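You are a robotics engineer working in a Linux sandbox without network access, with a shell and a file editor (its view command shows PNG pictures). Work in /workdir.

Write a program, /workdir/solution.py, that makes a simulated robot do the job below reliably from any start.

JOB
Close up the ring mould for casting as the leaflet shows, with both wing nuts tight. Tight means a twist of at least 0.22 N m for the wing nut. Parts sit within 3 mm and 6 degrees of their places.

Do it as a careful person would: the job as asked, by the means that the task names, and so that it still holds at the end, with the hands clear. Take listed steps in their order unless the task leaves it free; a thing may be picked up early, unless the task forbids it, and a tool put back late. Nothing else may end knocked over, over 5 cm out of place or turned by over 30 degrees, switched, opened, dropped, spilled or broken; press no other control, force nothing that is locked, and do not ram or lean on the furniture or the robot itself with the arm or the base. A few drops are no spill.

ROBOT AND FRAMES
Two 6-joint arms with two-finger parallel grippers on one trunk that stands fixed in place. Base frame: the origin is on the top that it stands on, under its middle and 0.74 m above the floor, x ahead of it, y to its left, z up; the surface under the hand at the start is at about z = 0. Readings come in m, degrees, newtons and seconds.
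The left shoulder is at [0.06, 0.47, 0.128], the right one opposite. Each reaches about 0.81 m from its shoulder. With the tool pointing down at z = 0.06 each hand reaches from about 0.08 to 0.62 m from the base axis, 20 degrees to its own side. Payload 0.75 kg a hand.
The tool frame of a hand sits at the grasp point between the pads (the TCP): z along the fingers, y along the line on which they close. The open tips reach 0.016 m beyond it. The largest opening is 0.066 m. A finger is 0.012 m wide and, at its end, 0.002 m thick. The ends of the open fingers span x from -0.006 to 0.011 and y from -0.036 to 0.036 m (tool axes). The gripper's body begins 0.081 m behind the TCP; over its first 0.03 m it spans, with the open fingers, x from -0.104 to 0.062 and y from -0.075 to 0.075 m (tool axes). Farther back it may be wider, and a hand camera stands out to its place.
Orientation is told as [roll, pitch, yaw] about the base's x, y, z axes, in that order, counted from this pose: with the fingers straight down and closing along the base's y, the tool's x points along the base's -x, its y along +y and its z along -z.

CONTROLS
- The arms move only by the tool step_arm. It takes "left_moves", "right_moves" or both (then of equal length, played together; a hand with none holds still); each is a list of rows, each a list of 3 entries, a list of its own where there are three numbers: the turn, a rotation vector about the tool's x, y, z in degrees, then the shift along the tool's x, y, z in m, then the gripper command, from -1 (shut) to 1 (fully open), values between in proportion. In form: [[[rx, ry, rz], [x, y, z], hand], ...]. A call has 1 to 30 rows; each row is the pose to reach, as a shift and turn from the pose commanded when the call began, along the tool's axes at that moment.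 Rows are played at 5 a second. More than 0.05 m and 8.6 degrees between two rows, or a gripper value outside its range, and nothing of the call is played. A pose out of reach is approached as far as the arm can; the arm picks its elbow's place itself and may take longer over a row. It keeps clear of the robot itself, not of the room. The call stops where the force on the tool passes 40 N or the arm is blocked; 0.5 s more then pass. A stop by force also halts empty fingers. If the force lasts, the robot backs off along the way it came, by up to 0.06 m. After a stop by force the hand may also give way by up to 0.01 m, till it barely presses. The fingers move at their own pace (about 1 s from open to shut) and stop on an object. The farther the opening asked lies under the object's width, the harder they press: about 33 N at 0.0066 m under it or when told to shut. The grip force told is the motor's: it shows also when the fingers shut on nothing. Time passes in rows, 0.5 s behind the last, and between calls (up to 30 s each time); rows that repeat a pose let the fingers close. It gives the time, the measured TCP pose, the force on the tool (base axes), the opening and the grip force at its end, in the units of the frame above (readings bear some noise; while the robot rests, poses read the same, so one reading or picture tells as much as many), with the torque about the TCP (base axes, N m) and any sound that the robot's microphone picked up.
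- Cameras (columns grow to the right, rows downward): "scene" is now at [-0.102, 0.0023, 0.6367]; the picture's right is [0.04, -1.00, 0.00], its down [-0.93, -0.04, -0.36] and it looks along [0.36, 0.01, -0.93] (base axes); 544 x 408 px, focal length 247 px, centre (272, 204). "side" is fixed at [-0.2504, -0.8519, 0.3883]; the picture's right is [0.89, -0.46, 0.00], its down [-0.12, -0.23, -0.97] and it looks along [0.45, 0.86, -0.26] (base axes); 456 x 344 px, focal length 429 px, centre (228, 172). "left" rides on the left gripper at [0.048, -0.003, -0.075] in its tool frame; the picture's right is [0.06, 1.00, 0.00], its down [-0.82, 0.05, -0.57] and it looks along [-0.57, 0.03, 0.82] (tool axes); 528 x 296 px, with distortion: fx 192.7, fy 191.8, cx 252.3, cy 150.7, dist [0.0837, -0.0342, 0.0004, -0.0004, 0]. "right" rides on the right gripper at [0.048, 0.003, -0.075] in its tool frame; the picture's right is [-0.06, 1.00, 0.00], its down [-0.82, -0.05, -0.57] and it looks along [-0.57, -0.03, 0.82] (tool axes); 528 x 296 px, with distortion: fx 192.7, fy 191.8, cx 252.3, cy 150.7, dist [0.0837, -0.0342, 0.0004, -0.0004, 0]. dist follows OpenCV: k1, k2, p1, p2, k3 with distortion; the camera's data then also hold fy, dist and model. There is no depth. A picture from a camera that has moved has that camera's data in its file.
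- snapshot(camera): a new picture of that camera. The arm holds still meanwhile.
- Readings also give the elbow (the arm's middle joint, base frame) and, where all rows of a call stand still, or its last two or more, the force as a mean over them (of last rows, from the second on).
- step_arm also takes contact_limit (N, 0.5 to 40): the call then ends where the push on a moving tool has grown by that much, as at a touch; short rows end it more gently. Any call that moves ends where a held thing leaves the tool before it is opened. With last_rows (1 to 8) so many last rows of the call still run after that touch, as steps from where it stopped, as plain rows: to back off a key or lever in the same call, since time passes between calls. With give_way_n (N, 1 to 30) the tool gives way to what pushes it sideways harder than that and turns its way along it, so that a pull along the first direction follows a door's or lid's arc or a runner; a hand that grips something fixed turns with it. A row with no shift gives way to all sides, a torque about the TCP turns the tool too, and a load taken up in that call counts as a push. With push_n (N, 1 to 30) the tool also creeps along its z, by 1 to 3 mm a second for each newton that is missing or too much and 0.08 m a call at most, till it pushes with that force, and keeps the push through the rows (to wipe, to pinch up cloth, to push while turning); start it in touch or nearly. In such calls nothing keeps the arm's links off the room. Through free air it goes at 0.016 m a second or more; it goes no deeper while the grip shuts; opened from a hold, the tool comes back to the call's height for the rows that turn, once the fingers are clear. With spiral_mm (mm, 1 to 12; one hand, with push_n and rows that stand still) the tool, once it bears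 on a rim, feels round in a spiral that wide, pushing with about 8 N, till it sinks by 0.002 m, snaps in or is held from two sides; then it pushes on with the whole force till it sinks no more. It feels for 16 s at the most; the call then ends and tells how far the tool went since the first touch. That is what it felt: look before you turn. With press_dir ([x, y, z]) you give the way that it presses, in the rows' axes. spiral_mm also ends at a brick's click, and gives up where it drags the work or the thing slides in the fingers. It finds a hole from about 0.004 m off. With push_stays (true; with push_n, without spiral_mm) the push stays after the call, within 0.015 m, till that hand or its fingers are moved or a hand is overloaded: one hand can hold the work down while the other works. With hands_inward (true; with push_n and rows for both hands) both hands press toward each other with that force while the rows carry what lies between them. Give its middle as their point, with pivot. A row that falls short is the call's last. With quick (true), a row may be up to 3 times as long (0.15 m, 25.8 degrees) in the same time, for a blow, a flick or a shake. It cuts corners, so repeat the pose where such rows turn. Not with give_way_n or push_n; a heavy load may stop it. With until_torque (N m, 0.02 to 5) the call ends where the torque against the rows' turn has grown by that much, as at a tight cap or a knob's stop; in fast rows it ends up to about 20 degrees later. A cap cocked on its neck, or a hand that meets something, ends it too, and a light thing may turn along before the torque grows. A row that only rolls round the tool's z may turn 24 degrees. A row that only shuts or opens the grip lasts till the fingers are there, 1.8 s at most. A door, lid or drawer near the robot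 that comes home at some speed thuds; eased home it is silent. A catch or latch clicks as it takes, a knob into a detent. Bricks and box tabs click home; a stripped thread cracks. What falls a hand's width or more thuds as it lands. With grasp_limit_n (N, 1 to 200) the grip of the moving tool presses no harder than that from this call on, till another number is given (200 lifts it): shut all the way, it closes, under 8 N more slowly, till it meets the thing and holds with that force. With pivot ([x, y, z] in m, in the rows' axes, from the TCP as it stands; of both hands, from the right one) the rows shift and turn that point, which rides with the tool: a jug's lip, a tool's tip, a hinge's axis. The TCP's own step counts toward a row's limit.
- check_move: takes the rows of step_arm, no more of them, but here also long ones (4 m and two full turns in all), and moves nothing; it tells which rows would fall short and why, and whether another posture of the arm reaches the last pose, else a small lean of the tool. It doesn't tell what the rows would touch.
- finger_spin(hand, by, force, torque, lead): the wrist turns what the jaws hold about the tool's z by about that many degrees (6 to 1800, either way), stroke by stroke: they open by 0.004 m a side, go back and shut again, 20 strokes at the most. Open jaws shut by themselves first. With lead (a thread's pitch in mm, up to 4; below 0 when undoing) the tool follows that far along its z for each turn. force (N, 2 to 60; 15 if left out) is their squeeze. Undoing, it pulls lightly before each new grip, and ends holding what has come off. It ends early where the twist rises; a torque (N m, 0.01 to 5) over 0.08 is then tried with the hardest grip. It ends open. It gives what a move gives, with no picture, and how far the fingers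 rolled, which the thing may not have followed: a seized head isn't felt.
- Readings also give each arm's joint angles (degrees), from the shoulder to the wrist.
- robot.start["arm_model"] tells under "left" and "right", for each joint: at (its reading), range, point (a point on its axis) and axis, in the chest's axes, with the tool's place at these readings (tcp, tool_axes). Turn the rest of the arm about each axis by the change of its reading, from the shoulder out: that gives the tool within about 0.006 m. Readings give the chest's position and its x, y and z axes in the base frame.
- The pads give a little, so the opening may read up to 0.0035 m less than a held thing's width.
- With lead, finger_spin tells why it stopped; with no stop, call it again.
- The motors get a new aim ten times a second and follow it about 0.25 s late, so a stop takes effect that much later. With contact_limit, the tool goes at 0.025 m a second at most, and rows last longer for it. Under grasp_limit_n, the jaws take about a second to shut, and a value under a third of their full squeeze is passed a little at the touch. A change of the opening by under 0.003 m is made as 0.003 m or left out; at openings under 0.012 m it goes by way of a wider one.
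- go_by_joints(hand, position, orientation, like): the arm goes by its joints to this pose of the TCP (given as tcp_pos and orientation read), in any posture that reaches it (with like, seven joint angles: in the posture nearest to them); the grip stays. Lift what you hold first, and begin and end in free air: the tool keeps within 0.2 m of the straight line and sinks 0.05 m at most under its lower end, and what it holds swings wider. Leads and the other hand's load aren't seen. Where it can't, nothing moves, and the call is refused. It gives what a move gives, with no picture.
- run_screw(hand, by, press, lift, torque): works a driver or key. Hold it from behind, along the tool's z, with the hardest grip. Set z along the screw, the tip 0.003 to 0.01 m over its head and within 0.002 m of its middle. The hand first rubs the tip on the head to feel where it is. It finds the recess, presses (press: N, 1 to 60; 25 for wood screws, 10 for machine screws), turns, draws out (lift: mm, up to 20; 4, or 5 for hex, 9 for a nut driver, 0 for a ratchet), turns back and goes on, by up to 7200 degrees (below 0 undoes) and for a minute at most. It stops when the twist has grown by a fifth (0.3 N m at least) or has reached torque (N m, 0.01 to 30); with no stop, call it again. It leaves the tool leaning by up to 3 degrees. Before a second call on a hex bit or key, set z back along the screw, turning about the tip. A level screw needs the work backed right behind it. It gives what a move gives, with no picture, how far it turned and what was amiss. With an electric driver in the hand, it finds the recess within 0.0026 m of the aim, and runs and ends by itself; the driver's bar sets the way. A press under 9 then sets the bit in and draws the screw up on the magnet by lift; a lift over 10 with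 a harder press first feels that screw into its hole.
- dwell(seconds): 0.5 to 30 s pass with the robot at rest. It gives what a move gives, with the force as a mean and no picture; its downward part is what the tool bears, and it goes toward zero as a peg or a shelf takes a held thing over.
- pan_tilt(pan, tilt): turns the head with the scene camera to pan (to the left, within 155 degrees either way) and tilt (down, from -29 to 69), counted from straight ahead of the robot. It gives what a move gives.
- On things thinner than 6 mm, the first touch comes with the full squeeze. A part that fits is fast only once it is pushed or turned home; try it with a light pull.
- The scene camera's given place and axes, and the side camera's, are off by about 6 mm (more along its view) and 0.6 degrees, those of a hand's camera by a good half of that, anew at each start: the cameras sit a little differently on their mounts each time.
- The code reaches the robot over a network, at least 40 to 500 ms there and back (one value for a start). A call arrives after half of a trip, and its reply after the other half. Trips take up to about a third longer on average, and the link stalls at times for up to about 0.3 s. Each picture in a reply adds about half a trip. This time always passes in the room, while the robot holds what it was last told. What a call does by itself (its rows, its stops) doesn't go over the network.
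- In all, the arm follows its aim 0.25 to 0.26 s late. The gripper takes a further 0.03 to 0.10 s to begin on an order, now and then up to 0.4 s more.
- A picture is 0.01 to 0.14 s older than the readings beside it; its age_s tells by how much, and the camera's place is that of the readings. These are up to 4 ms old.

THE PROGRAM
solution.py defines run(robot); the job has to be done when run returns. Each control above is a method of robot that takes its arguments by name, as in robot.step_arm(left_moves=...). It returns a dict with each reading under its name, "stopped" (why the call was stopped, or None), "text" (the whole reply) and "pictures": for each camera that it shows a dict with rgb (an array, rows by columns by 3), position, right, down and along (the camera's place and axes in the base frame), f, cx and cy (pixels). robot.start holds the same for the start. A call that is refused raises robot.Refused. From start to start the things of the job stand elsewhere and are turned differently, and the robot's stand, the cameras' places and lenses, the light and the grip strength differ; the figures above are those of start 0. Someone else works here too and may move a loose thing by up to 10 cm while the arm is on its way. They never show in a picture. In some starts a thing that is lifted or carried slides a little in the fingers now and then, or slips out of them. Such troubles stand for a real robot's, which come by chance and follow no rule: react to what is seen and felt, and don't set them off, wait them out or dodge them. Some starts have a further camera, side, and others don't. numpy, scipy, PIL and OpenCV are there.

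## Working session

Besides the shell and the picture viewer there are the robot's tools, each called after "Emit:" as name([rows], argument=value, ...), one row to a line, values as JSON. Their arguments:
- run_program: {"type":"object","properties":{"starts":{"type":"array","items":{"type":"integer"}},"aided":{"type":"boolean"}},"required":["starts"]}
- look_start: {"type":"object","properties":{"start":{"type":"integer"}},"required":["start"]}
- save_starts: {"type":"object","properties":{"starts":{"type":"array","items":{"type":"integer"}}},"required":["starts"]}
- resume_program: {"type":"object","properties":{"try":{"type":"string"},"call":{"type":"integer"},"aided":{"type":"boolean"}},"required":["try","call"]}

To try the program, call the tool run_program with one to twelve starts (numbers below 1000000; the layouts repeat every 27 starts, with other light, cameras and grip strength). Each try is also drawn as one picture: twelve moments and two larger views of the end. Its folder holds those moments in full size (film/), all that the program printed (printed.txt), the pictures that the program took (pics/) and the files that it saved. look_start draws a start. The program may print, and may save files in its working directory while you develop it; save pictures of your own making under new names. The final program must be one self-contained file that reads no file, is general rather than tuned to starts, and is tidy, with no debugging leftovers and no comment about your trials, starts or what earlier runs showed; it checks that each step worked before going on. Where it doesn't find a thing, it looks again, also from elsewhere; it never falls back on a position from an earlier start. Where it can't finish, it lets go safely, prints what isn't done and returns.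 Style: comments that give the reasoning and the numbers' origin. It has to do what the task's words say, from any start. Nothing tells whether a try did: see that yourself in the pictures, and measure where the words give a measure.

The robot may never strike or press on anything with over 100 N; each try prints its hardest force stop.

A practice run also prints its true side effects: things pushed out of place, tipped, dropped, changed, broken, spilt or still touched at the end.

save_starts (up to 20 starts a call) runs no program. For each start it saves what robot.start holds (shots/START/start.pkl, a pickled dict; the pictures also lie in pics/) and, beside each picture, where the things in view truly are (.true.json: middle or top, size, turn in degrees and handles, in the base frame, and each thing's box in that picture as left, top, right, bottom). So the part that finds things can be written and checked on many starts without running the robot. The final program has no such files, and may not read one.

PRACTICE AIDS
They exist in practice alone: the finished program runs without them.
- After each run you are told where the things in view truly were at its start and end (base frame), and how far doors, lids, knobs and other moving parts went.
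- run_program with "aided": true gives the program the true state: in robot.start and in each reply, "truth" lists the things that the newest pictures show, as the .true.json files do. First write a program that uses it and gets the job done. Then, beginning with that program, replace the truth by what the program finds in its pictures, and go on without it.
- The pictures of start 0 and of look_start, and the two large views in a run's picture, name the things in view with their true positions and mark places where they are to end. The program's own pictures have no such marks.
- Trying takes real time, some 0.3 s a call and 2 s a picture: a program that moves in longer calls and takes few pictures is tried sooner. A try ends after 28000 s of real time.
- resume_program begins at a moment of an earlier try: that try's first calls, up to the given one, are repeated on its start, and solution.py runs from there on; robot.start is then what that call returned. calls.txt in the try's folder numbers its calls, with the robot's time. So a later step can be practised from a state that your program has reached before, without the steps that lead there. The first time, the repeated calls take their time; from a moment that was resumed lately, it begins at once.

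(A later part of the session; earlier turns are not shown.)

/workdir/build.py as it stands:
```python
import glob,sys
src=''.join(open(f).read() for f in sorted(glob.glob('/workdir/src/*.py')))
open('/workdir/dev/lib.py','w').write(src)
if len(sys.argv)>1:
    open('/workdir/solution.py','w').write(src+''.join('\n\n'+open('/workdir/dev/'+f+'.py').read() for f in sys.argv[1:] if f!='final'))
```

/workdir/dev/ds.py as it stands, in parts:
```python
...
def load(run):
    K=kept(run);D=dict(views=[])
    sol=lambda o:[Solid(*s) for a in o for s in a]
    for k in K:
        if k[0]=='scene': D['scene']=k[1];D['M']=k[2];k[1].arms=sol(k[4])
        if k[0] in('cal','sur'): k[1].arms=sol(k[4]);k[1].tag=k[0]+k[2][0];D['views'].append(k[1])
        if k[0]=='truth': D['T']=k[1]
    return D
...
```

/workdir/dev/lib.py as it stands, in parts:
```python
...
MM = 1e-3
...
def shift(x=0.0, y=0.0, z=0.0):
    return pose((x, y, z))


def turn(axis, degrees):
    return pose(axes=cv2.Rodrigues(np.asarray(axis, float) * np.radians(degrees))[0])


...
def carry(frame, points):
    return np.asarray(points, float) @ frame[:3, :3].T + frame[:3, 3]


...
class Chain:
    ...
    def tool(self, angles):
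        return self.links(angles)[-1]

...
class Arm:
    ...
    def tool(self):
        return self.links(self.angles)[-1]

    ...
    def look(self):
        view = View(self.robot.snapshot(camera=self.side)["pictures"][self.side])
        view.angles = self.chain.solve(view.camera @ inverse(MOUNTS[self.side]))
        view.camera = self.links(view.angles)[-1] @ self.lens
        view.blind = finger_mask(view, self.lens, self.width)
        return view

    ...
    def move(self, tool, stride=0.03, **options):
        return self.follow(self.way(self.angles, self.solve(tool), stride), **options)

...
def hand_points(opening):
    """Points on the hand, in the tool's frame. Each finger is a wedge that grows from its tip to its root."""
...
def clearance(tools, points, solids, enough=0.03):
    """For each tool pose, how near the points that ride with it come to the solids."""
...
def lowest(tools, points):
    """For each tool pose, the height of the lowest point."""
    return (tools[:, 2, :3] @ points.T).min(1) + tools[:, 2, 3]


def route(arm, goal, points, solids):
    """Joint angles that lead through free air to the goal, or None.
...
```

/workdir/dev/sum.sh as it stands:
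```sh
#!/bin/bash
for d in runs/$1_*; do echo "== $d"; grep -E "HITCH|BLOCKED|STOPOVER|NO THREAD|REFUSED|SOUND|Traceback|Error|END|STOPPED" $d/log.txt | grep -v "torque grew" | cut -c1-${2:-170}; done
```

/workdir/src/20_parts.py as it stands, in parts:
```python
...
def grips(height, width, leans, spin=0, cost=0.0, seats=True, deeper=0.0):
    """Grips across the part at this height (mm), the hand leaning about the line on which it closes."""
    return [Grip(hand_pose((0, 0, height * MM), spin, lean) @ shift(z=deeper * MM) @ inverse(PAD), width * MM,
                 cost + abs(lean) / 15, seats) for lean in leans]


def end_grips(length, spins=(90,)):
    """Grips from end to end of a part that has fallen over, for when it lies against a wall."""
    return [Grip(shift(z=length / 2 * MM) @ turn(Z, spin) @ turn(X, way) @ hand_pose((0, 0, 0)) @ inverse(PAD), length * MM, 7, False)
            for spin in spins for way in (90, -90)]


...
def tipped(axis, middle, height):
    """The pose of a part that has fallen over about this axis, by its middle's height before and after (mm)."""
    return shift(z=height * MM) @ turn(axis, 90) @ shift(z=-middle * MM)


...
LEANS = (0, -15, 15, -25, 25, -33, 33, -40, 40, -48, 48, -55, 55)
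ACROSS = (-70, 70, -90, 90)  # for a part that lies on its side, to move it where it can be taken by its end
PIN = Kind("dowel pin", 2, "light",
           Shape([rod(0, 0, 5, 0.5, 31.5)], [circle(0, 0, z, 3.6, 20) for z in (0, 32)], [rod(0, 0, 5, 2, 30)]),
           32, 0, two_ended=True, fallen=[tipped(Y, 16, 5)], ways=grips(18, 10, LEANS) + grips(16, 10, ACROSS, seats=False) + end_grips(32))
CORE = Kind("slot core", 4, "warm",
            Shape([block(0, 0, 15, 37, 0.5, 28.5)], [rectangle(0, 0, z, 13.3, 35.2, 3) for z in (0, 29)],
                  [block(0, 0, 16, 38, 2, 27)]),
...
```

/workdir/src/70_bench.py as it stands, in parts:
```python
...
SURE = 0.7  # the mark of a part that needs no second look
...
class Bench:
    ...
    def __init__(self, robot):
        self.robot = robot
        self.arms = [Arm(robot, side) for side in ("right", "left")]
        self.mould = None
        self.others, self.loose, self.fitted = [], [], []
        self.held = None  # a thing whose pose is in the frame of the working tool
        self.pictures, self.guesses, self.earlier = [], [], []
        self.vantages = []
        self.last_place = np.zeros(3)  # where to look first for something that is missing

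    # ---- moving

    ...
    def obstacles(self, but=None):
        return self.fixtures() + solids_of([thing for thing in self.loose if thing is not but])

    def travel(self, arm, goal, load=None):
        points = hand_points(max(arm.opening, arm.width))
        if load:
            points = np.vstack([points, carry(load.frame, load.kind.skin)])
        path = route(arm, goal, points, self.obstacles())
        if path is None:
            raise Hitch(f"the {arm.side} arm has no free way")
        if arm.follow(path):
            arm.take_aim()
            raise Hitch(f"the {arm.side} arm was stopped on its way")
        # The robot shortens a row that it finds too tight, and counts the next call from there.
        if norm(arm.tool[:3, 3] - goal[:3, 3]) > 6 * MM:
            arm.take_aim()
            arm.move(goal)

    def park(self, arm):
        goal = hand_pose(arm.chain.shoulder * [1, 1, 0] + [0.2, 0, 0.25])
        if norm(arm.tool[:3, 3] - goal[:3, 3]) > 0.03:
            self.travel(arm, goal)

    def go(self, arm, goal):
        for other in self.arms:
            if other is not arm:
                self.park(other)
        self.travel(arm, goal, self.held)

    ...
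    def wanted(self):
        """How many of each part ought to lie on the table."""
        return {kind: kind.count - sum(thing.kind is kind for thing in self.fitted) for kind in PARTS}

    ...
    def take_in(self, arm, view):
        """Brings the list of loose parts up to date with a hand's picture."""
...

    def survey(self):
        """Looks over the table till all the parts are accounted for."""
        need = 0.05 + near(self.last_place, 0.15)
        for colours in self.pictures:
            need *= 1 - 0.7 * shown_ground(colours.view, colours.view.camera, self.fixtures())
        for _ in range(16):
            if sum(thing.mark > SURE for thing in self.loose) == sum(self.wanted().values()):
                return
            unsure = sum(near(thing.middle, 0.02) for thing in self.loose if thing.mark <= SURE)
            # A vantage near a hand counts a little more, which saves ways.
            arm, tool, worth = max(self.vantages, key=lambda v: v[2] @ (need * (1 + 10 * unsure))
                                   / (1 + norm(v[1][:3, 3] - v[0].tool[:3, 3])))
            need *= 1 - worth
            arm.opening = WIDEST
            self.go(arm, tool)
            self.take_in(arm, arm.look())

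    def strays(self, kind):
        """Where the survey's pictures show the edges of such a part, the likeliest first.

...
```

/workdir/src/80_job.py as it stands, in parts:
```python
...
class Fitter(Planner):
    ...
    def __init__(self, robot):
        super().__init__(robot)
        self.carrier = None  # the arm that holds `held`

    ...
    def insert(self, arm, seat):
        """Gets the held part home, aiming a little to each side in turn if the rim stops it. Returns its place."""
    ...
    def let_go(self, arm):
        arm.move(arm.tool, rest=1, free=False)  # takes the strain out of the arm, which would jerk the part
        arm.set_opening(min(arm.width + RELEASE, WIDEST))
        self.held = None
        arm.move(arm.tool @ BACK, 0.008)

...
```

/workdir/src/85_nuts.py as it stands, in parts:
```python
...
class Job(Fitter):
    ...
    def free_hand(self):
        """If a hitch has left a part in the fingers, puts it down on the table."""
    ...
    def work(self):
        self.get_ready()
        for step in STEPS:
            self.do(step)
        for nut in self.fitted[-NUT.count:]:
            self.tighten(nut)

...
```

```bash
cd /workdir; cat src/85_nuts.py src/90_run.py; cat dev/hooks.py dev/rec.py dev/m1.py dev/n7.py
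```

```text
# ---------------------------------------------------------------- the whole job

PITCH = 1.25 * MM  # M8
NUT_DOWN = 17.5 * MM  # the height of a tight nut's foot above the lower half's top face
SNUG = 0.15  # N m; a free nut takes next to none, and the wrist's friction reads as 0.05
TIGHT = 0.5  # N m as read: twice what is asked, since the reading is noisy; the fingers are pried open from 0.75
CLEAR_OF_WINGS = 52 * MM  # the wings span 41 mm


class Job(Fitter):
    """Works through the leaflet."""

    def __init__(self, robot):
        super().__init__(robot)
        self.tight = []

    def open_seats(self, step):
        seats = [Seat(self.mould @ shift(x * MM, y * MM, step.home * MM), (step.rim - step.home) * MM) for x, y in step.places]
        for thing in self.fitted:
            here = [norm(thing.frame[:2, 3] - seat.frame[:2, 3]) < 0.01 for seat in seats]
            if thing.kind is step.kind:
                seats = [seat for seat, taken in zip(seats, here) if not taken]
            elif thing.kind is WASHER:  # it has shown where its stud is
                seats = [seat._replace(frame=pose([*thing.frame[:2, 3], seat.frame[2, 3]])) if under else seat
                         for seat, under in zip(seats, here)]
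        return seats

    def do(self, step):
        """One step of the leaflet. After a hitch the part is looked for and taken anew."""
        trouble = None
        for _ in range(2 * step.kind.count + 8):
            try:
                self.free_hand()
                self.survey()
                plan = self.choose(step.kind, self.open_seats(step))
                self.pick(plan)
                (self.fit if plan.seat.depth else self.set_down)(plan.arm, plan.seat)
            except Hitch as hitch:
                trouble = hitch
            if not self.open_seats(step):
                return
        raise trouble or Hitch(f"no hand got a {step.kind.name} to its seat")

    def free_hand(self):
        """If a hitch has left a part in the fingers, puts it down on the table."""
        if not self.held:
            return
        arm, kind = self.carrier, self.held.kind
        self.check_hold(arm)
        for rest in kind.rests:
            places = places_at(self.free_spots(kind)[:6], rest)
            place, mark = best_seat(arm, self.held.frame, arm.width, places, self.obstacles()) if places else (None, -np.inf)
            if mark > -np.inf:
                return self.set_down(arm, place)
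        raise Hitch(f"there is no place to put the {kind.name} down")

    # ---- the wing nuts

    def turning_pose(self, arm, nut):
        """The tool on the nut's axis and across the flats of its hub, in the wrist's roll that leaves most of a stroke."""
        tools = [nut.frame @ spin @ pose((TURNING.tool[2, 3] + 0.5 * MM) * Z, TURNING.tool[:3, :3]) for spin in NUT.spins]
        return min(tools, key=lambda tool: abs(np.degrees(arm.solve(tool)[5]) - STROKE[0] - 40))

    def take_nut(self, arm, nut):
        """Looks how the nut stands on its stud, and puts the open fingers round it."""
        arm.opening = 30 * MM
        self.go(arm, self.turning_pose(arm, nut) @ BACK)
        fit = self.fit_of(arm, nut, leeway(0.3, 10, 0.3, 1))
        if fit.share + fit.mark < STEP_OF[NUT].proof:
            raise Hitch("a wing nut doesn't show on its stud")
        nut.frame = pose([*nut.frame[:2, 3], fit.frame[2, 3]]) @ turn(Z, heading(fit.frame))
        if not self.reach_in(arm, self.turning_pose(arm, nut)):
            arm.move(arm.tool @ BACK, 0.008)
            raise Hitch("the fingers don't get round a wing nut")

    def turn_nut(self, arm, nut, degrees, **options):
        """Rolls the wrist, and keeps track of the nut that goes with it."""
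        before = arm.angles[5]
        stopped = arm.roll(degrees, **options)
        turned = np.degrees(arm.angles[5] - before)
        nut.frame = nut.frame @ turn(Z, -turned)
        nut.frame[2, 3] = max(nut.frame[2, 3] - PITCH * turned / 360, self.mould[2, 3] + NUT_DOWN)
        return stopped

    def run_down(self, arm, nut):
        """Turns the nut in half turns till it meets the washer. The thread has five and a half turns."""
        for _ in range(16):
            # The strokes shake the joints loose from their friction, so the command allows for the sag alone.
            arm.command([arm.aim_for(arm.solve(self.turning_pose(arm, nut)))])
            if abs(arm.set_opening(0) - TURNING.width) > 3 * MM:
                return False
            if self.turn_nut(arm, nut, STROKE[1] - np.degrees(arm.angles[5]), pace=15, until_torque=SNUG):
                return True
            arm.set_opening(CLEAR_OF_WINGS)
            arm.roll(STROKE[0] - STROKE[1])
        return False

    def draw_tight(self, arm, nut):
        """Goes on in small steps till the twist is there; it grows by about 0.02 N m a degree."""
        for _ in range(16):
            self.turn_nut(arm, nut, 4)
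            if arm.reads("torque")[2] > TIGHT:
                return True
        return False

    def tighten(self, nut):
        arm = max(self.arms, key=lambda arm: arm.chain.room(arm.solve(self.turning_pose(arm, nut) @ BACK)))
        for _ in range(4):
            try:
                self.take_nut(arm, nut)
            except Hitch:
                continue
            is_tight = self.run_down(arm, nut) and self.draw_tight(arm, nut)
            arm.set_opening(CLEAR_OF_WINGS)
            arm.move(arm.tool @ BACK, 0.008)
            arm.take_aim()
            # A nut that jams on its way down gives the same twist, but stands too high.
            fit = self.fit_of(arm, nut, leeway(0.3, 10, 0.3, 1))
            if is_tight and fit.frame[2, 3] < self.mould[2, 3] + NUT_DOWN + 2 * MM:
                self.tight.append(nut)
                return
        raise Hitch("a wing nut doesn't get tight")

    # ---- from start to end

    def work(self):
        self.get_ready()
        for step in STEPS:
            self.do(step)
        for nut in self.fitted[-NUT.count:]:
            self.tighten(nut)

    def clear_away(self):
        """Leaves the hands empty and away from the work."""
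        self.free_hand()
        for arm in self.arms:
            self.park(arm)

    def not_done(self):
        missing = [f"{count} x {kind.name} not fitted" for kind, count in self.wanted().items() if count]
        return missing + [f"{NUT.count - len(self.tight)} x wing nut not tight"] * (len(self.tight) < NUT.count)


def run(robot):
    job = Job(robot)
    for stage in (job.work, job.clear_away):
        try:
            stage()
        except (Hitch, robot.Refused) as trouble:
            print(f"Stopped: {trouble}.")
    print("Not done: " + ", ".join(job.not_done()) + "." if job.not_done() else "The mould is closed and both wing nuts are tight.")
LAST={}
_locate=locate
def locate(view,camera,shape,prior,*a,**k):
    f=_locate(view,camera,shape,prior,*a,**k);LAST.update(view=view,fit=f,prior=prior,camera=camera.copy());LAST['all']=LAST.get('all',[])[-3:]+[f];return f
def short(t): return '%s%s(%.0f,%.0f)%.2f'%(t.kind.name.split()[-1][:4],'' if t.rest is t.kind.rests[0] else 'L',*t.middle[:2]*1e3,t.mark)
def fitlog(): f=LAST['fit'];return '%s sh %.2f mk %.2f'%(dm(gap_between(LAST['prior'],f.frame)),f.share,f.mark)
hook(Bench,'overview',after=lambda r,b,j,pan:log('overview',r,j.mould is not None and (j.mould[:3,3]*1e3,heading(j.mould)),[short(t) for t in j.others+j.loose]))
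def a_sight(r,b,j,arm): log('  sight',arm.side,fitlog());keep('mould',r,LAST['camera'],LAST['fit'].frame,[plain(t) for t in j.fitted],plain(j.held),arm.lens,ROBOT.truth,j.mould)
hook(Bench,'sight_mould',after=a_sight)
def a_take(r,b,j,arm,view):
    log('  take_in',arm.side,arm.tool[:3,3],'%d/%d'%(len(j.loose),sum(j.wanted().values())),'%.1fs'%(time.process_time()-b),[short(t) for t in j.loose if t.mark<=SURE or (ROBOT.truth and 0)])
    keep('take',view,[plain(t) for t in j.loose],[plain(t) for t in j.fitted+j.others],ROBOT.truth,j.mould,[(s.frame,s.half,s.is_round) for o in j.arms for s in arm_solids(o,o is not arm)])
hook(Bench,'take_in',lambda *a:time.process_time(),a_take)
hook(Bench,'travel')
hook(Bench,'strays',lambda *a:time.process_time(),lambda r,b,j,k:log('STRAYS',[short(t)+tr(j,k,t.frame) for t in r],'%.0fs'%(time.process_time()-b)))
hook(Bench,'survey',lambda j,*a:ROBOT.n,lambda r,b,j,*a:(b!=ROBOT.n and log('surveyed',[short(t) for t in j.loose]),j.held or checkpoint(j)))
def a_plan(r,b,j,kind,seats):
    log('PLAN',kind.name,r and '%s %.1f lean %.0f cost %.1f open %.0f %s -> %s%s'%(r.arm.side,r.mark,angle_between(r.grip.tool[:3,2],-Z),r.grip.cost,r.opening*1e3,short(r.thing),r.seat.frame[:3,3]*1e3,'' if r.seat.depth else ' STOPOVER'),'%.1fs'%(time.process_time()-b),'call',ROBOT.n)
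hook(Planner,'choose',lambda *a,**k:time.process_time(),a_plan)
def a_again(r,b,j,arm,thing): log('  again',fitlog(),'from plan',dm(gap_between(thing.frame,r.frame)),tr(j,r.kind,r.frame))
hook(Fitter,'find_again',after=a_again)
hook(Fitter,'reach_in',after=lambda r,b,j,arm,tool:log('  reached' if r else '  REACH BLOCKED',err(arm,tool),arm.reads('contact_force')))
hook(Fitter,'pick',after=lambda r,b,j,p:log('  picked',p.arm.width,p.arm.reads('gripper_force'),'hold',dm(gap_between(inverse(p.grip.tool),j.held.frame))))
hook(Fitter,'check_hold')
def a_hold(r,b,j,arm,view,*a):
    log('  hold',dm(gap_between(arm.tool@b,arm.tool@j.held.frame)),arm.width,tr(j,j.held.kind,arm.tool@j.held.frame))
    keep('held',view,arm.lens,plain(j.held),b,arm.tool,ROBOT.truth,j.mould,None)
hook(Fitter,'measure_hold',lambda j,*a:j.held.frame.copy(),a_hold)
hook(Fitter,'aim_at_stud',after=lambda r,b,j,arm,seat:log('  stud',fitlog(),(r.frame-seat.frame)[:2,3]*1e3))
hook(Fitter,'line_up',lambda *a:ROBOT.n,lambda r,b,j,arm,seat:log('  lined',ROBOT.n-b,j.offset(arm,seat)*1e3-[0,0,seat.depth*1e3]))
hook(Fitter,'lower',after=lambda r,b,j,arm,seat,*a:log('  lowered' if r else '  BLOCKED',j.offset(arm,seat)*1e3,arm.reads('contact_force')))
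hook(Fitter,'start_thread',after=lambda r,b,j,arm,seat:log('  thread' if r else '  NO THREAD',j.offset(arm,seat)*1e3,arm.reads('contact_force'),arm.width,np.degrees(arm.angles[5])))
hook(Fitter,'insert');hook(Fitter,'fit');hook(Fitter,'set_down',after=lambda *a:log('  set down'))
def a_fit(r,b,j,arm,thing,doubt):
    log('  seat',fitlog(),tr(j,thing.kind,thing.frame),'t',ROBOT.t);keep('seat',LAST['view'],thing.kind.name,thing.frame,r.frame,ROBOT.truth,j.mould)
hook(Fitter,'fit_of',after=a_fit)
hook(Job,'do');hook(Job,'free_hand');hook(Job,'take_nut')
def a_turn(r,b,j,arm,nut,deg,**k):
    log('  turn %.0f j6 %.0f'%(deg,np.degrees(arm.angles[5])),'w',arm.width,'off',(arm.tool[:3,3]-nut.frame[:3,3])*1e3,'z %.1f'%((nut.frame[2,3]-j.mould[2,3])*1e3),'F',arm.reads('contact_force'),'Tz',arm.reads('torque')[2],'n',ROBOT.n)
hook(Job,'turn_nut',after=a_turn)
hook(Job,'tighten',lambda j,nut:checkpoint(j,'tighten'),lambda r,b,j,nut:log('TIGHT',ROBOT.t))
import pickle,time,traceback,os
np.set_printoptions(precision=2,suppress=True,linewidth=170)
KINDS={'dowel pin':PIN,'slot core':CORE,'upper mould half':UPPER_HALF,'pouring bush':BUSH,'thick washer':WASHER,'wing nut':NUT}
class Rec:
    """dev: records calls and replies"""
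    def __init__(s,robot): s.r=robot;s.start=robot.start;s.Refused=robot.Refused;s.L=[];s.truth=robot.start.get('truth');s.n=0;s.t=0
    def __getattr__(s,n):
        def f(**k):
            try: r=getattr(s.r,n)(**k)
            except s.Refused as e: s.L.append((n,k,str(e)));log('REFUSED',n,e);raise
            s.n+=1;s.t=r.get('t',s.t);s.L.append((n,k,{a:b for a,b in r.items() if a!='pictures'}));s.truth=r.get('truth',s.truth)
            if r.get('stopped'): log('STOPPED',n,r['stopped'])
            for key in r:
                if 'sound' in key or 'heard' in key: log('SOUND',key,r[key])
            return r
        return f
    def save(s): pickle.dump((dict(s.start),s.L),open('log.pkl','wb'))
LOG=open('log.txt','w');ROBOT=None
def log(*a): print(*a,file=LOG,flush=True)
def dm(t): return np.r_[np.degrees(t[:3]),t[3:]*1e3]
def err(arm,goal): return dm(gap_between(goal,arm.tool))
import gzip
KEEP=open('keep.pkl','wb')
def keep(tag,*a): pickle.dump((tag,)+tuple(slim(x) for x in a),KEEP);KEEP.flush()
def slim(x):
    if isinstance(x,View): return x.__dict__|{'_evidence':{},'rgb':x.rgb.astype(np.uint8),'blind':np.packbits(x.blind>0.5)}
    return x
def W(job):
    m=job.mould[:3,3];return pose([min((0.146,0.196),key=lambda x:abs(x-m[0])),min((-.05,0,.05),key=lambda x:abs(x-m[1])),MOULD_TOP])@inverse(job.mould)
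def tr(job,kind,frame):
    """truth of the nearest such thing: offset of its middle from my estimate (mm), tilt"""
    c=carry(W(job)@frame,Z*kind.height/2)
    T=[t for t in ROBOT.truth or [] if KINDS.get(t['name']) is kind]
    if not T: return 'T-'
    t=min(T,key=lambda t:norm(np.array(t['centre'])-c))
    return 'T%s tilt %s yaw %s'%(np.round((np.array(t['centre'])-c)*1e3,1),t['tilt'],t['yaw'])
def plain(t): return None if t is None else (t.kind.name,t.frame,t.kind.rests.index(t.rest),t.mark)
def unplain(p):
    if p is None: return None
    k={k.name:k for k in PARTS+OTHERS}[p[0]];return Thing(k,p[1],k.rests[p[2]],p[3])
def state(job):
    return dict(n=ROBOT.n,start=dict(job.robot.start),mould=job.mould,held=plain(job.held),last=job.last_place,
        lists={k:[plain(t) for t in getattr(job,k)] for k in('others','loose','fitted')},
        arms=[{k:(v.copy() if isinstance(v,np.ndarray) else list(v) if isinstance(v,list) else v) for k,v in a.__dict__.items() if k not in('robot','chain','reply')}|{'reply':{k:v for k,v in a.reply.items() if k!='pictures'}} for a in job.arms],
        vantages=[(job.arms.index(a),t,w.astype(np.float16)) for a,t,w in job.vantages])
def checkpoint(job,tag=''):
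    log('CHECKPOINT',ROBOT.n,'t',ROBOT.t,tag);os.makedirs('cp',exist_ok=True);pickle.dump(state(job),open('cp/%d.pkl'%ROBOT.n,'wb'))
def restore(robot,path):
    S=pickle.load(open(path,'rb'));robot.start=S['start'];robot.n=S['n'];job=Job(robot);job.mould=S['mould'];job.held=unplain(S['held']);job.last_place=S['last']
    for k,v in S['lists'].items(): setattr(job,k,[unplain(p) for p in v])
    for a,d in zip(job.arms,S['arms']): a.__dict__.update(d)
    job.vantages=[(job.arms[i],t,w.astype(float)) for i,t,w in S['vantages']];job.look_afresh()
    return job
def hook(cls,name,before=None,after=None):
    f=getattr(cls,name)
    def g(*a,**k):
        b=before(*a,**k) if before else None
        try: r=f(*a,**k)
        except Hitch as e:
            if not getattr(e,'told',0): log('HITCH in',name,':',e,'t',ROBOT.t,'call',ROBOT.n);e.told=1
            raise
        if after: after(r,b,*a,**k)
        return r
    setattr(cls,name,g)
real_run=run
def run(robot):
    global ROBOT
    r=ROBOT=Rec(robot);t0=time.time()
    try: main(r)
    except Exception: log(traceback.format_exc());print(traceback.format_exc()[-400:])
    finally:
        import resource;log('END t',r.t,'calls',r.n,'real',round(time.time()-t0),'cpu',round(time.process_time()),'MB',resource.getrusage(resource.RUSAGE_SELF).ru_maxrss//1024)
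        r.save()
def main(robot): real_run(robot)
CP={0.383:'031_start14/cp/625',0.283:'031_start25/cp/605',0.049:'031_start9/cp/207',0.002:'031_start23/cp/233'}
def main(robot):
    name={1667:'031_start14/cp/625',1621:'031_start25/cp/605',509:'031_start23/cp/233'}
    key=min(name,key=lambda t:abs(t-robot.start['t']))
    job=restore(robot,'/workdir/runs/%s.pkl'%name[key])
    for a in job.arms: a.take_aim()
    for step in STEPS: job.do(step)
    job.clear_away();print(job.not_done())
```

```bash
cd /workdir; rm -rf src_bak_034; cp -r src src_bak_034; python3 - <<'E'
import re
def sub(f,a,b):
    s=open('src/'+f).read(); assert s.count(a)==1,(f,a,s.count(a)); open('src/'+f,'w').write(s.replace(a,b))
sub('70_bench.py','''        self.last_place = np.zeros(3)  # where to look first for something that is missing
''','''        self.last_place = np.zeros(3)  # where to look first for something that is missing
        self.lost = 0  # how many parts the last survey left unaccounted for
''')
sub('70_bench.py','''    def survey(self):
        """Looks over the table till all the parts are accounted for."""
''','''    def missing(self):
        return sum(self.wanted().values()) - sum(thing.mark > SURE for thing in self.loose)

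    def survey(self, kind):
        """Looks over the table till the parts are accounted for. One that stays lost waits for its kind's turn."""
''')
sub('70_bench.py','''            if sum(thing.mark > SURE for thing in self.loose) == sum(self.wanted().values()):
                return
''','''            if self.missing() <= self.lost and any(thing.kind is kind and thing.mark > SURE for thing in self.loose):
                break
''')
sub('70_bench.py','''            self.take_in(arm, arm.look())

    def strays''','''            self.take_in(arm, arm.look())
        self.lost = self.missing()

    def strays''')
sub('85_nuts.py','self.survey()','self.survey(step.kind)')
sub('20_parts.py','''           32, 0, two_ended=True, fallen=[tipped(Y, 16, 5)], ways=grips(18, 10, LEANS) + grips(16, 10, ACROSS, seats=False) + end_grips(32))''',
'''           32, 0, two_ended=True, fallen=[tipped(Y, 16, 5)],
           # A hand that leans far takes the pin higher up, or a finger's corner would meet the mould first.
           ways=grips(18, 10, LEANS[:9]) + grips(23, 10, LEANS[9:]) + grips(16, 10, ACROSS, seats=False) + end_grips(32))''')
sub('85_nuts.py','''    def clear_away(self):
        """Leaves the hands empty and away from the work."""
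        self.free_hand()
''','''    def put_straight_down(self):
        """Lowers the held part where it is, till it or the hand is about to bear on something, and lets go."""
        arm = self.carrier
        tools = np.array([shift(z=-drop) @ arm.tool for drop in np.arange(0, arm.tool[2, 3], MM)])
        points = self.outline(arm)
        is_free = np.minimum(clearance(tools, points, self.obstacles()), lowest(tools, points)) > MM
        arm.move(tools[is_free.argmin()], 0.006)
        self.let_go(arm)

    def clear_away(self):
        """Leaves the hands empty and away from the work."""
        try:
            self.free_hand()
        except Hitch:
            if self.held:
                self.put_straight_down()
''')
sub('70_bench.py','''    def travel(self, arm, goal, load=None):
        points = hand_points(max(arm.opening, arm.width))
        if load:
            points = np.vstack([points, carry(load.frame, load.kind.skin)])
        path = route(arm, goal, points, self.obstacles())
''','''    def outline(self, arm):
        """Points on the arm's hand and on what it holds, in the tool's frame."""
        points = hand_points(max(arm.opening, arm.width))
        if self.held and arm is self.carrier:
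            points = np.vstack([points, carry(self.held.frame, self.held.kind.skin)])
        return points

    def travel(self, arm, goal):
        path = route(arm, goal, self.outline(arm), self.obstacles())
''')
sub('70_bench.py','self.travel(arm, goal, self.held)','self.travel(arm, goal)')
sub('70_bench.py','''        self.held = None  # a thing whose pose is in the frame of the working tool
''','''        self.held, self.carrier = None, None  # a thing whose pose is in the frame of a tool, and that tool's arm
''')
sub('80_job.py','''    def __init__(self, robot):
        super().__init__(robot)
        self.carrier = None  # the arm that holds `held`

''','')
E
python3 build.py rec hooks m1; python3 -c "
import sys;sys.path.insert(0,'dev');import lib;print(len(lib.PIN.grips))"; cat dev/t56.py; nproc; free -g; df -h /workdir | tail -1; du -sh runs
```

```text
19
from t51 import *
for s in map(int,sys.argv[1:]):
    for ly in ((0,45,90,135) if s in(4,7,20,21) else (0,)):
        t50.LY=ly;j,T=world(s);j.mould,sh=mould_of(j)
        print(s,ly,j.mould[:2,3],len(j.loose),flow(j,s),flush=True)
2
               total        used        free      shared  buff/cache   available
Mem:               3           0           3           0           0           3
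Swap:              0           0           0
/dev/vda        252G  6.6G   75G   9% /
4.9G	runs
```

```bash
cd /workdir/dev; sed -i 's/j.survey()/j.survey(kind)/' t51.py t50.py; cat t51.py | head -60; time timeout 550 python3 t56.py 7 2>&1 | cut -c1-600
```

```text
from t50 import *
import t50
def mould_of(j):
    v=View(j.robot.start['pictures']['scene']);ahead=shift(0.18,0,MOULD_TOP)
    tr=[shift(x,y)@ahead for x,y in lattice(*[around(0.1,0.004)]*2)]
    f=locate(v,v.camera,LOWER_HALF,ahead,leeway(0.01,2,50,0.1),tr,spread=1);return Wof(f.frame)@f.frame,f.share
def flow(j,s):
    out=[]
    for step in STEPS:
        for n in range(8):
            seats=j.open_seats(step)
            if not seats or not any(t.kind is step.kind for t in j.loose): break
            t0=time.time()
            try: p=j.choose(step.kind,seats)
            except Hitch as h: out.append('!!%s %s'%(h,[np.round(t.middle[:2],3) for t in j.loose if t.kind is step.kind]));j.loose=[t for t in j.loose if t.kind is not step.kind];break
            j.loose.remove(p.thing);k=p.thing.kind
            if p.seat.depth: j.fitted.append(Thing(k,p.seat.frame))
            else:
                j.loose.append(at_rest(k,p.seat.frame))
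            lean=angle_between(p.grip.tool[:3,2],-Z)
            if lean>1 or not p.seat.depth or p.mark<-9: out.append('%s%s %s l%.0f m%.0f %.0fs'%('' if p.seat.depth else 'VIA(%.2f %.2f->%.2f %.2f) '%(*p.thing.middle[:2],*p.seat.frame[:2,3]),k.name.split()[-1],p.arm.side[0],lean,p.mark,time.time()-t0))
    return out
if __name__=='__main__':
  for s in map(int,sys.argv[1:]):
    for ly in ((0,45,90,135,180,270) if s in(4,7,20,21) else (0,)):
        t50.LY=ly;j,T=world(s);j.mould,sh=mould_of(j)
        print(s,ly,j.mould[:2,3],len(j.loose),flow(j,s),flush=True)
7 0 [ 0.15 -0.05] 11 ['VIA(0.07 -0.03->0.24 -0.10) pin r l90 m-24 85s', 'pin r l48 m-10 2s', 'core l l15 m-9 0s', 'washer r l0 m-9 2s']
7 45 [ 0.15 -0.05] 11 ['!!no hand can take a dowel pin to its seat [array([ 0.07, -0.03])]', 'core l l15 m-9 0s', 'washer r l0 m-9 2s']
7 90 [ 0.15 -0.05] 11 ['VIA(0.07 -0.03->0.25 -0.09) pin r l70 m-22 90s', 'pin r l48 m-9 2s', 'core l l15 m-9 0s', 'washer r l0 m-9 2s']
7 135 [ 0.15 -0.05] 11 ['!!no hand can take a dowel pin to its seat [array([ 0.07, -0.03])]', 'core l l15 m-9 0s', 'washer r l0 m-9 2s']
real	4m3.906s
user	4m4.056s
sys	0m0.151s
```

Emit:
run_program(starts=[12,15,18,19,22,26], aided=true)

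```text
start 12: the program ran to its end; ended at 737 s after 340 calls; force stops 0; side effects: none; picture: runs/035_start12/film.png
truly, at the start (base frame, m): dowel pin middle [0.124, 0.213, 0.016], turned -52.0 degrees; dowel pin middle [0.283, 0.122, 0.016], turned 73.0 degrees; slot core middle [0.325, 0.089, 0.015], turned 132.0 degrees; slot core middle [0.264, -0.039, 0.015], turned 97.0 degrees; slot core middle [0.004, 0.228, 0.015], turned 17.0 degrees; slot core middle [0.102, 0.089, 0.015], turned -143.0 degrees; upper mould half middle [0.269, -0.313, 0.017], turned -17.0 degrees; pouring bush middle [0.029, 0.31, 0.02], turned -25.0 degrees; thick washer middle [0.078, -0.318, 0.003], turned 119.0 degrees; thick washer middle [0.115, -0.097, 0.003], turned 171.0 degrees; wing nut middle [0.259, -0.132, 0.011], turned 131.0 degrees; wing nut middle [0.134, -0.15, 0.011], turned 21.0 degrees; mould leaflet middle [0.49, 0.025, 0.133], turned -98.0 degrees; dowel holder middle [0.256, 0.27, 0.008], turned -90.0 degrees; aluminium ingot middle [0.501, 0.345, 0.016], turned 3.0 degrees; aluminium ingot middle [0.496, 0.42, 0.016], turned -2.0 degrees
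truly, at the end (base frame, m): dowel pin middle [0.233, 0.079, 0.028], turned -113.0 degrees; dowel pin middle [0.159, -0.079, 0.028], turned -106.0 degrees; slot core middle [0.224, 0.035, 0.027], turned 90.0 degrees; slot core middle [0.22, -0.035, 0.029], turned -90.0 degrees; slot core middle [0.168, 0.035, 0.027], turned 90.0 degrees; slot core middle [0.168, -0.035, 0.027], turned 90.0 degrees; upper mould half middle [0.269, -0.313, 0.017], turned -17.0 degrees; pouring bush middle [0.029, 0.31, 0.02], turned -25.0 degrees; thick washer middle [0.078, -0.318, 0.003], turned 119.0 degrees; thick washer middle [0.115, -0.097, 0.003], turned 171.0 degrees; wing nut middle [0.259, -0.132, 0.011], turned 131.0 degrees; wing nut middle [0.134, -0.15, 0.011], turned 21.0 degrees; raw rectangle ring middle [0.26, -0.675, 0.025], turned -90.0 degrees; raw d-ring middle [0.303, -0.675, 0.027], turned -90.0 degrees; raw slider middle [0.217, -0.675, 0.026], turned -90.0 degrees; dowel holder middle [0.256, 0.27, 0.008], turned -90.0 degrees
Stopped: the right arm has no free way.
Not done: 1 x upper half not fitted, 1 x slot core not fitted, 1 x pouring bush not fitted, 2 x wing nut not fitted, 2 x washer not fitted, 2 x wing nut not tight.

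start 15: the program ran to its end; ended at 911 s after 544 calls; force stops 0; side effects: none; picture: runs/035_start15/film.png
truly, at the start (base frame, m): dowel pin middle [0.206, 0.165, 0.016], turned 108.0 degrees; dowel pin middle [0.33, 0.358, 0.016], turned 99.0 degrees; slot core middle [0.361, 0.128, 0.015], turned -140.0 degrees; slot core middle [0.108, 0.19, 0.015], turned 19.0 degrees; slot core middle [0.156, 0.116, 0.015], turned -90.0 degrees; slot core middle [0.01, 0.178, 0.015], turned 165.0 degrees; upper mould half middle [0.234, -0.376, 0.017], turned -58.0 degrees; pouring bush middle [0.178, 0.328, 0.02], turned -58.0 degrees; thick washer middle [0.102, 0.034, 0.003], turned -127.0 degrees; thick washer middle [0.276, -0.181, 0.003], turned 91.0 degrees; wing nut middle [0.293, -0.085, 0.011], turned -48.0 degrees; wing nut middle [0.121, -0.207, 0.011], turned 133.0 degrees; mould leaflet middle [0.514, -0.007, 0.133], turned -91.0 degrees; dowel holder middle [0.256, 0.27, 0.008], turned -90.0 degrees; aluminium ingot middle [0.501, 0.345, 0.016], turned 3.0 degrees; aluminium ingot middle [0.496, 0.42, 0.016], turned -2.0 degrees
truly, at the end (base frame, m): dowel pin middle [0.159, -0.079, 0.028], turned -163.0 degrees; dowel pin middle [0.233, 0.079, 0.028], turned 100.0 degrees; slot core middle [0.224, 0.035, 0.027], turned -90.0 degrees; slot core middle [0.168, 0.035, 0.027], turned 90.0 degrees; slot core middle [0.224, -0.035, 0.027], turned -90.0 degrees; slot core middle [0.168, -0.035, 0.027], turned -90.0 degrees; upper mould half middle [0.196, 0.0, 0.041], turned 90.0 degrees; pouring bush middle [0.196, 0.0, 0.064], turned 17.0 degrees; thick washer middle [0.197, 0.079, 0.038], turned 69.0 degrees; thick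 washer middle [0.197, -0.079, 0.038], turned -89.0 degrees; wing nut middle [0.196, 0.079, 0.052], turned -27.0 degrees; wing nut middle [0.196, -0.079, 0.052], turned -31.0 degrees; raw rectangle ring middle [0.26, -0.675, 0.025], turned -90.0 degrees; raw d-ring middle [0.303, -0.675, 0.027], turned -90.0 degrees; raw slider middle [0.217, -0.675, 0.026], turned -90.0 degrees; dowel holder middle [0.256, 0.27, 0.008], turned -90.0 degrees
The mould is closed and both wing nuts are tight.

start 18: the program ran to its end; ended at 1072 s after 579 calls; force stops 0; side effects: none; picture: runs/035_start18/film.png
truly, at the start (base frame, m): dowel pin middle [0.251, 0.398, 0.016], turned -72.0 degrees; dowel pin middle [0.277, -0.109, 0.016], turned 133.0 degrees; slot core middle [0.099, 0.207, 0.015], turned 164.0 degrees; slot core middle [0.286, -0.033, 0.015], turned 104.0 degrees; slot core middle [0.026, 0.234, 0.015], turned 12.0 degrees; slot core middle [0.152, 0.338, 0.015], turned -167.0 degrees; upper mould half middle [0.267, -0.269, 0.017], turned -63.0 degrees; pouring bush middle [0.168, 0.211, 0.02], turned -145.0 degrees; thick washer middle [0.103, 0.001, 0.003], turned -63.0 degrees; thick washer middle [0.091, -0.176, 0.003], turned 44.0 degrees; wing nut middle [0.318, 0.075, 0.011], turned 24.0 degrees; wing nut middle [0.023, -0.259, 0.011], turned 16.0 degrees; mould leaflet middle [0.487, 0.04, 0.133], turned -91.0 degrees; dowel holder middle [0.256, 0.27, 0.008], turned -90.0 degrees; aluminium ingot middle [0.501, 0.345, 0.016], turned 3.0 degrees; aluminium ingot middle [0.496, 0.42, 0.016], turned -2.0 degrees
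truly, at the end (base frame, m): dowel pin middle [0.233, 0.079, 0.028], turned -11.0 degrees; dowel pin middle [0.159, -0.079, 0.028], turned 179.0 degrees; slot core middle [0.168, 0.035, 0.027], turned -90.0 degrees; slot core middle [0.224, -0.035, 0.027], turned -90.0 degrees; slot core middle [0.168, -0.035, 0.027], turned 90.0 degrees; slot core middle [0.224, 0.035, 0.027], turned -90.0 degrees; upper mould half middle [0.196, 0.001, 0.041], turned -90.0 degrees; pouring bush middle [0.196, 0.0, 0.064], turned -144.0 degrees; thick washer middle [0.195, 0.08, 0.038], turned -78.0 degrees; thick washer middle [0.196, -0.079, 0.038], turned -121.0 degrees; wing nut middle [0.196, 0.079, 0.052], turned 12.0 degrees; wing nut middle [0.196, -0.079, 0.052], turned 152.0 degrees; raw rectangle ring middle [0.26, -0.675, 0.025], turned -90.0 degrees; raw d-ring middle [0.303, -0.675, 0.027], turned -90.0 degrees; raw slider middle [0.217, -0.675, 0.026], turned -90.0 degrees; raw rectangle ring middle [0.174, -0.675, 0.025], turned -90.0 degrees
The mould is closed and both wing nuts are tight.

start 19: the program ran to its end; ended at 992 s after 656 calls; force stops 0; side effects: none; picture: runs/035_start19/film.png
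truly, at the start (base frame, m): dowel pin middle [0.312, 0.322, 0.016], turned 36.0 degrees; slot core middle [0.137, 0.156, 0.015], turned -26.0 degrees; slot core middle [0.019, 0.218, 0.015], turned -39.0 degrees; slot core middle [0.314, 0.136, 0.015], turned 79.0 degrees; slot core middle [0.09, 0.296, 0.015], turned -27.0 degrees; upper mould half middle [0.363, -0.376, 0.017], turned -97.0 degrees; pouring bush middle [0.3, -0.136, 0.02], turned 83.0 degrees; thick washer middle [0.018, 0.167, 0.003], turned 72.0 degrees; thick washer middle [0.032, -0.193, 0.003], turned 8.0 degrees; wing nut middle [-0.004, -0.244, 0.011], turned 49.0 degrees; wing nut middle [0.053, -0.269, 0.011], turned 45.0 degrees; mould leaflet middle [0.471, 0.065, 0.133], turned -86.0 degrees; dowel holder middle [0.256, 0.27, 0.008], turned -90.0 degrees; aluminium ingot middle [0.501, 0.345, 0.016], turned 3.0 degrees; aluminium ingot middle [0.496, 0.42, 0.016], turned -2.0 degrees
truly, at the end (base frame, m): dowel pin middle [0.159, -0.079, 0.028], turned 96.0 degrees; dowel pin middle [0.233, 0.079, 0.028], turned 133.0 degrees; slot core middle [0.224, 0.035, 0.027], turned 90.0 degrees; slot core middle [0.168, 0.035, 0.027], turned -90.0 degrees; slot core middle [0.168, -0.035, 0.027], turned 90.0 degrees; slot core middle [0.224, -0.035, 0.027], turned -90.0 degrees; upper mould half middle [0.196, 0.0, 0.041], turned 90.0 degrees; pouring bush middle [0.196, -0.001, 0.064], turned 83.0 degrees; thick washer middle [0.196, 0.078, 0.038], turned -106.0 degrees; thick washer middle [0.196, -0.079, 0.038], turned 142.0 degrees; wing nut middle [0.196, -0.079, 0.052], turned 152.0 degrees; wing nut middle [0.196, 0.079, 0.051], turned -28.0 degrees; raw rectangle ring middle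 [0.26, -0.675, 0.025], turned -90.0 degrees; raw d-ring middle [0.303, -0.675, 0.027], turned -90.0 degrees; raw slider middle [0.217, -0.675, 0.026], turned -90.0 degrees; dowel holder middle [0.256, 0.27, 0.008], turned -90.0 degrees
The mould is closed and both wing nuts are tight.

start 22: the program ran to its end; ended at 1128 s after 724 calls; force stops 0; side effects: none; picture: runs/035_start22/film.png
truly, at the start (base frame, m): dowel pin middle [0.313, 0.321, 0.016], turned -77.0 degrees; dowel pin middle [0.33, 0.136, 0.016], turned 34.0 degrees; slot core middle [0.325, 0.048, 0.015], turned 61.0 degrees; slot core middle [0.139, 0.16, 0.015], turned -154.0 degrees; slot core middle [0.207, 0.411, 0.015], turned 35.0 degrees; slot core middle [0.07, 0.337, 0.015], turned -3.0 degrees; upper mould half middle [0.274, -0.243, 0.017], turned 139.0 degrees; pouring bush middle [0.328, 0.41, 0.02], turned -23.0 degrees; thick washer middle [0.056, -0.137, 0.003], turned 151.0 degrees; thick washer middle [0.317, -0.102, 0.003], turned 32.0 degrees; wing nut middle [0.128, -0.204, 0.011], turned 175.0 degrees; wing nut middle [0.111, -0.147, 0.011], turned -37.0 degrees; mould leaflet middle [0.498, 0.012, 0.133], turned -91.0 degrees; dowel holder middle [0.256, 0.27, 0.008], turned -90.0 degrees; aluminium ingot middle [0.501, 0.345, 0.016], turned 3.0 degrees; aluminium ingot middle [0.496, 0.42, 0.016], turned -2.0 degrees
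truly, at the end (base frame, m): dowel pin middle [0.159, -0.079, 0.028], turned 57.0 degrees; dowel pin middle [0.233, 0.079, 0.028], turned -57.0 degrees; slot core middle [0.168, 0.035, 0.027], turned 90.0 degrees; slot core middle [0.168, -0.035, 0.027], turned -90.0 degrees; slot core middle [0.224, 0.035, 0.027], turned 90.0 degrees; slot core middle [0.224, -0.035, 0.027], turned 90.0 degrees; upper mould half middle [0.196, 0.001, 0.041], turned 90.0 degrees; pouring bush middle [0.197, 0.001, 0.064], turned -69.0 degrees; thick washer middle [0.197, 0.079, 0.038], turned 88.0 degrees; thick washer middle [0.197, -0.079, 0.038], turned 137.0 degrees; wing nut middle [0.196, 0.079, 0.051], turned 150.0 degrees; wing nut middle [0.196, -0.079, 0.052], turned -30.0 degrees; raw rectangle ring middle [0.26, -0.675, 0.025], turned -90.0 degrees; raw d-ring middle [0.303, -0.675, 0.027], turned -90.0 degrees; raw slider middle [0.217, -0.675, 0.026], turned -90.0 degrees; dowel holder middle [0.256, 0.27, 0.008], turned -90.0 degrees
The mould is closed and both wing nuts are tight.

start 26: the program ran to its end; ended at 1944 s after 674 calls; force stops 0; side effects: none; picture: runs/035_start26/film.png
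truly, at the start (base frame, m): dowel pin middle [0.255, 0.348, 0.016], turned 179.0 degrees; slot core middle [0.188, 0.166, 0.015], turned -128.0 degrees; slot core middle [0.036, 0.132, 0.015], turned -154.0 degrees; slot core middle [-0.045, 0.216, 0.015], turned 103.0 degrees; slot core middle [0.239, 0.025, 0.015], turned -49.0 degrees; upper mould half middle [0.118, -0.253, 0.017], turned 103.0 degrees; pouring bush middle [-0.022, 0.131, 0.02], turned -55.0 degrees; thick washer middle [0.105, 0.21, 0.003], turned -25.0 degrees; thick washer middle [0.263, 0.124, 0.003], turned 101.0 degrees; wing nut middle [0.199, -0.079, 0.011], turned 54.0 degrees; wing nut middle [0.008, -0.238, 0.011], turned -119.0 degrees; raw d-ring middle [0.253, -0.625, 0.027], turned -90.0 degrees; raw rectangle ring middle [0.21, -0.625, 0.025], turned -90.0 degrees; dowel holder middle [0.206, 0.32, 0.008], turned -90.0 degrees; aluminium ingot middle [0.451, 0.395, 0.016], turned 3.0 degrees; raw slider middle [0.167, -0.625, 0.026], turned -90.0 degrees
truly, at the end (base frame, m): dowel pin middle [0.109, -0.029, 0.028], turned 11.0 degrees; dowel pin middle [0.183, 0.129, 0.028], turned -138.0 degrees; slot core middle [0.118, 0.015, 0.027], turned -90.0 degrees; slot core middle [0.174, 0.015, 0.027], turned 90.0 degrees; slot core middle [0.174, 0.085, 0.027], turned -90.0 degrees; slot core middle [0.118, 0.085, 0.027], turned -90.0 degrees; upper mould half middle [0.147, -0.137, 0.03], turned 94.0 degrees; pouring bush middle [-0.022, 0.131, 0.02], turned -55.0 degrees; thick washer middle [0.105, 0.21, 0.003], turned -25.0 degrees; thick washer middle [0.263, 0.124, 0.003], turned 101.0 degrees; wing nut middle [0.288, -0.014, 0.008], turned 80.0 degrees; wing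 nut middle [0.008, -0.238, 0.011], turned -119.0 degrees; raw d-ring middle [0.253, -0.625, 0.027], turned -90.0 degrees; raw rectangle ring middle [0.21, -0.625, 0.025], turned -90.0 degrees; dowel holder middle [0.206, 0.32, 0.008], turned -90.0 degrees; raw slider middle [0.167, -0.625, 0.026], turned -90.0 degrees
Stopped: no upper half was found.
Not done: 1 x upper half not fitted, 1 x pouring bush not fitted, 2 x wing nut not fitted, 2 x washer not fitted, 2 x wing nut not tight.
```

```bash
cd /workdir; dev/sum.sh 035
```

```text
== runs/035_start12
HITCH in find_again : the slot core isn't where it was t 450.1 call 211
STOPPED step_arm stopped in row 6 (right hand): the held thing left the tool; the commanded pose is now the measured one
HITCH in check_hold : the slot core slipped out of the fingers t 479.3 call 224
PLAN slot core right -23.8 lean 70 cost 4.7 open 52 coreL(274,-78)0.89 -> [320.   74.5   8. ] STOPOVER 52.3s call 228
  BLOCKED [-6.71 -0.45  6.71] [2.8 1.  6.6]
  BLOCKED [-0.11 -0.56  8.22] [-0.9 -3.9  5.7]
  BLOCKED [-0.34  0.03  8.38] [-0.3 -1.3  5. ]
  BLOCKED [0.14 0.1  8.3 ] [2.3 2.5 6.1]
  BLOCKED [-0.17  0.57  8.26] [-6.4 -7.8  5. ]
  BLOCKED [0.32 0.48 8.02] [-3.5 -5.7  5.4]
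HITCH in insert : the slot core doesn't go into its seat t 687.2 call 333
HITCH in travel : the right arm has no free way t 687.2 call 333
HITCH in travel : the right arm has no free way t 687.2 call 333
HITCH in travel : the right arm has no free way t 687.2 call 333
HITCH in travel : the right arm has no free way t 687.2 call 333
HITCH in travel : the right arm has no free way t 687.2 call 333
HITCH in travel : the right arm has no free way t 687.2 call 333
HITCH in travel : the right arm has no free way t 687.2 call 333
HITCH in travel : the right arm has no free way t 687.2 call 333
HITCH in travel : the right arm has no free way t 687.2 call 333
HITCH in travel : the right arm has no free way t 687.2 call 333
END t 737.0 calls 340 real 1200 cpu 159 MB 386
== runs/035_start15
END t 911.0 calls 544 real 1404 cpu 58 MB 367
== runs/035_start18
  BLOCKED [ 0.13  0.23 11.49] [ 0.6 -1.1  4.5]
  BLOCKED [-0.39  0.79 11.23] [-1.4  1.8  8. ]
END t 1072.3 calls 579 real 1708 cpu 68 MB 367
== runs/035_start19
  BLOCKED [-0.64 -0.23  3.41] [-0.5  1.4 12.7]
  BLOCKED [-0.46 -0.26  3.22] [-2.5  2.8 13.8]
  BLOCKED [ 0.48 -1.14 15.64] [-0.3 -0.5 13.2]
  BLOCKED [0.54 0.12 3.65] [-1.4  4.2 11.4]
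  BLOCKED [ 0.02 -0.47 12.14] [ 0.1 -0.9 10.4]
  BLOCKED [ 0.16 -0.78 12.03] [-0.8  0.  13. ]
  BLOCKED [ 0.73 -1.11 12.81] [ 0.1 -0.3 13.5]
  BLOCKED [-0.01 -0.16  6.12] [-3.1  1.3 12.7]
  BLOCKED [ 0.01 -0.36  6.63] [-1.2  1.5 11.8]
END t 992.3 calls 656 real 1573 cpu 55 MB 282
== runs/035_start22
  BLOCKED [-0.36 -0.76  3.11] [ 0.6 -0.8 12.5]
  BLOCKED [ 0.04 -0.44  3.26] [ 1.7 -0.5 10.8]
  BLOCKED [-1.39 -0.56  3.45] [-0.9  1.9  8.6]
  BLOCKED [ 0.81 -0.14  3.93] [0.8 1.3 5.4]
  BLOCKED [ 0.44 -0.27 13.19] [ 1.1  0.8 13.1]
  BLOCKED [0.14 3.91 9.92] [1.  2.8 6.7]
  BLOCKED [-0.02  0.24  4.97] [-0.2 -0.1  1.9]
  BLOCKED [-0.74  0.65  9.1 ] [ 2.3  8.3 -0.2]
  BLOCKED [-0.05  1.56  8.58] [-2.4 -6.9  3.4]
END t 1127.6 calls 724 real 1825 cpu 76 MB 351
== runs/035_start26
  BLOCKED [-0.04 -0.67  7.34] [-0.8 -0.3  9. ]
  BLOCKED [-0.31 -0.61  6.93] [-0.6  0.1  8.7]
  BLOCKED [-1.39 -0.66  6.96] [-0.2  0.5  9. ]
  BLOCKED [-0.03 -0.62  6.86] [ 0.3 -0.1  7.8]
  BLOCKED [-0.23 -0.01  6.56] [-0.9  1.3  7.8]
STOPPED step_arm stopped in row 10 (right hand): the held thing left the tool; the commanded pose is now the measured one
HITCH in travel : the right arm was stopped on its way t 479.6 call 283
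HITCH in check_hold : the upper half slipped out of the fingers t 479.6 call 283
HITCH in choose : no upper half was found t 660.1 call 343
HITCH in find_again : the upper half isn't where it was t 714.6 call 351
HITCH in choose : no upper half was found t 893.1 call 412
HITCH in choose : no upper half was found t 1104.7 call 470
HITCH in choose : no upper half was found t 1311.1 call 526
HITCH in choose : no upper half was found t 1515.0 call 577
HITCH in choose : no upper half was found t 1703.9 call 624
HITCH in choose : no upper half was found t 1909.5 call 673
END t 1943.7 calls 674 real 3218 cpu 1173 MB 1168
```

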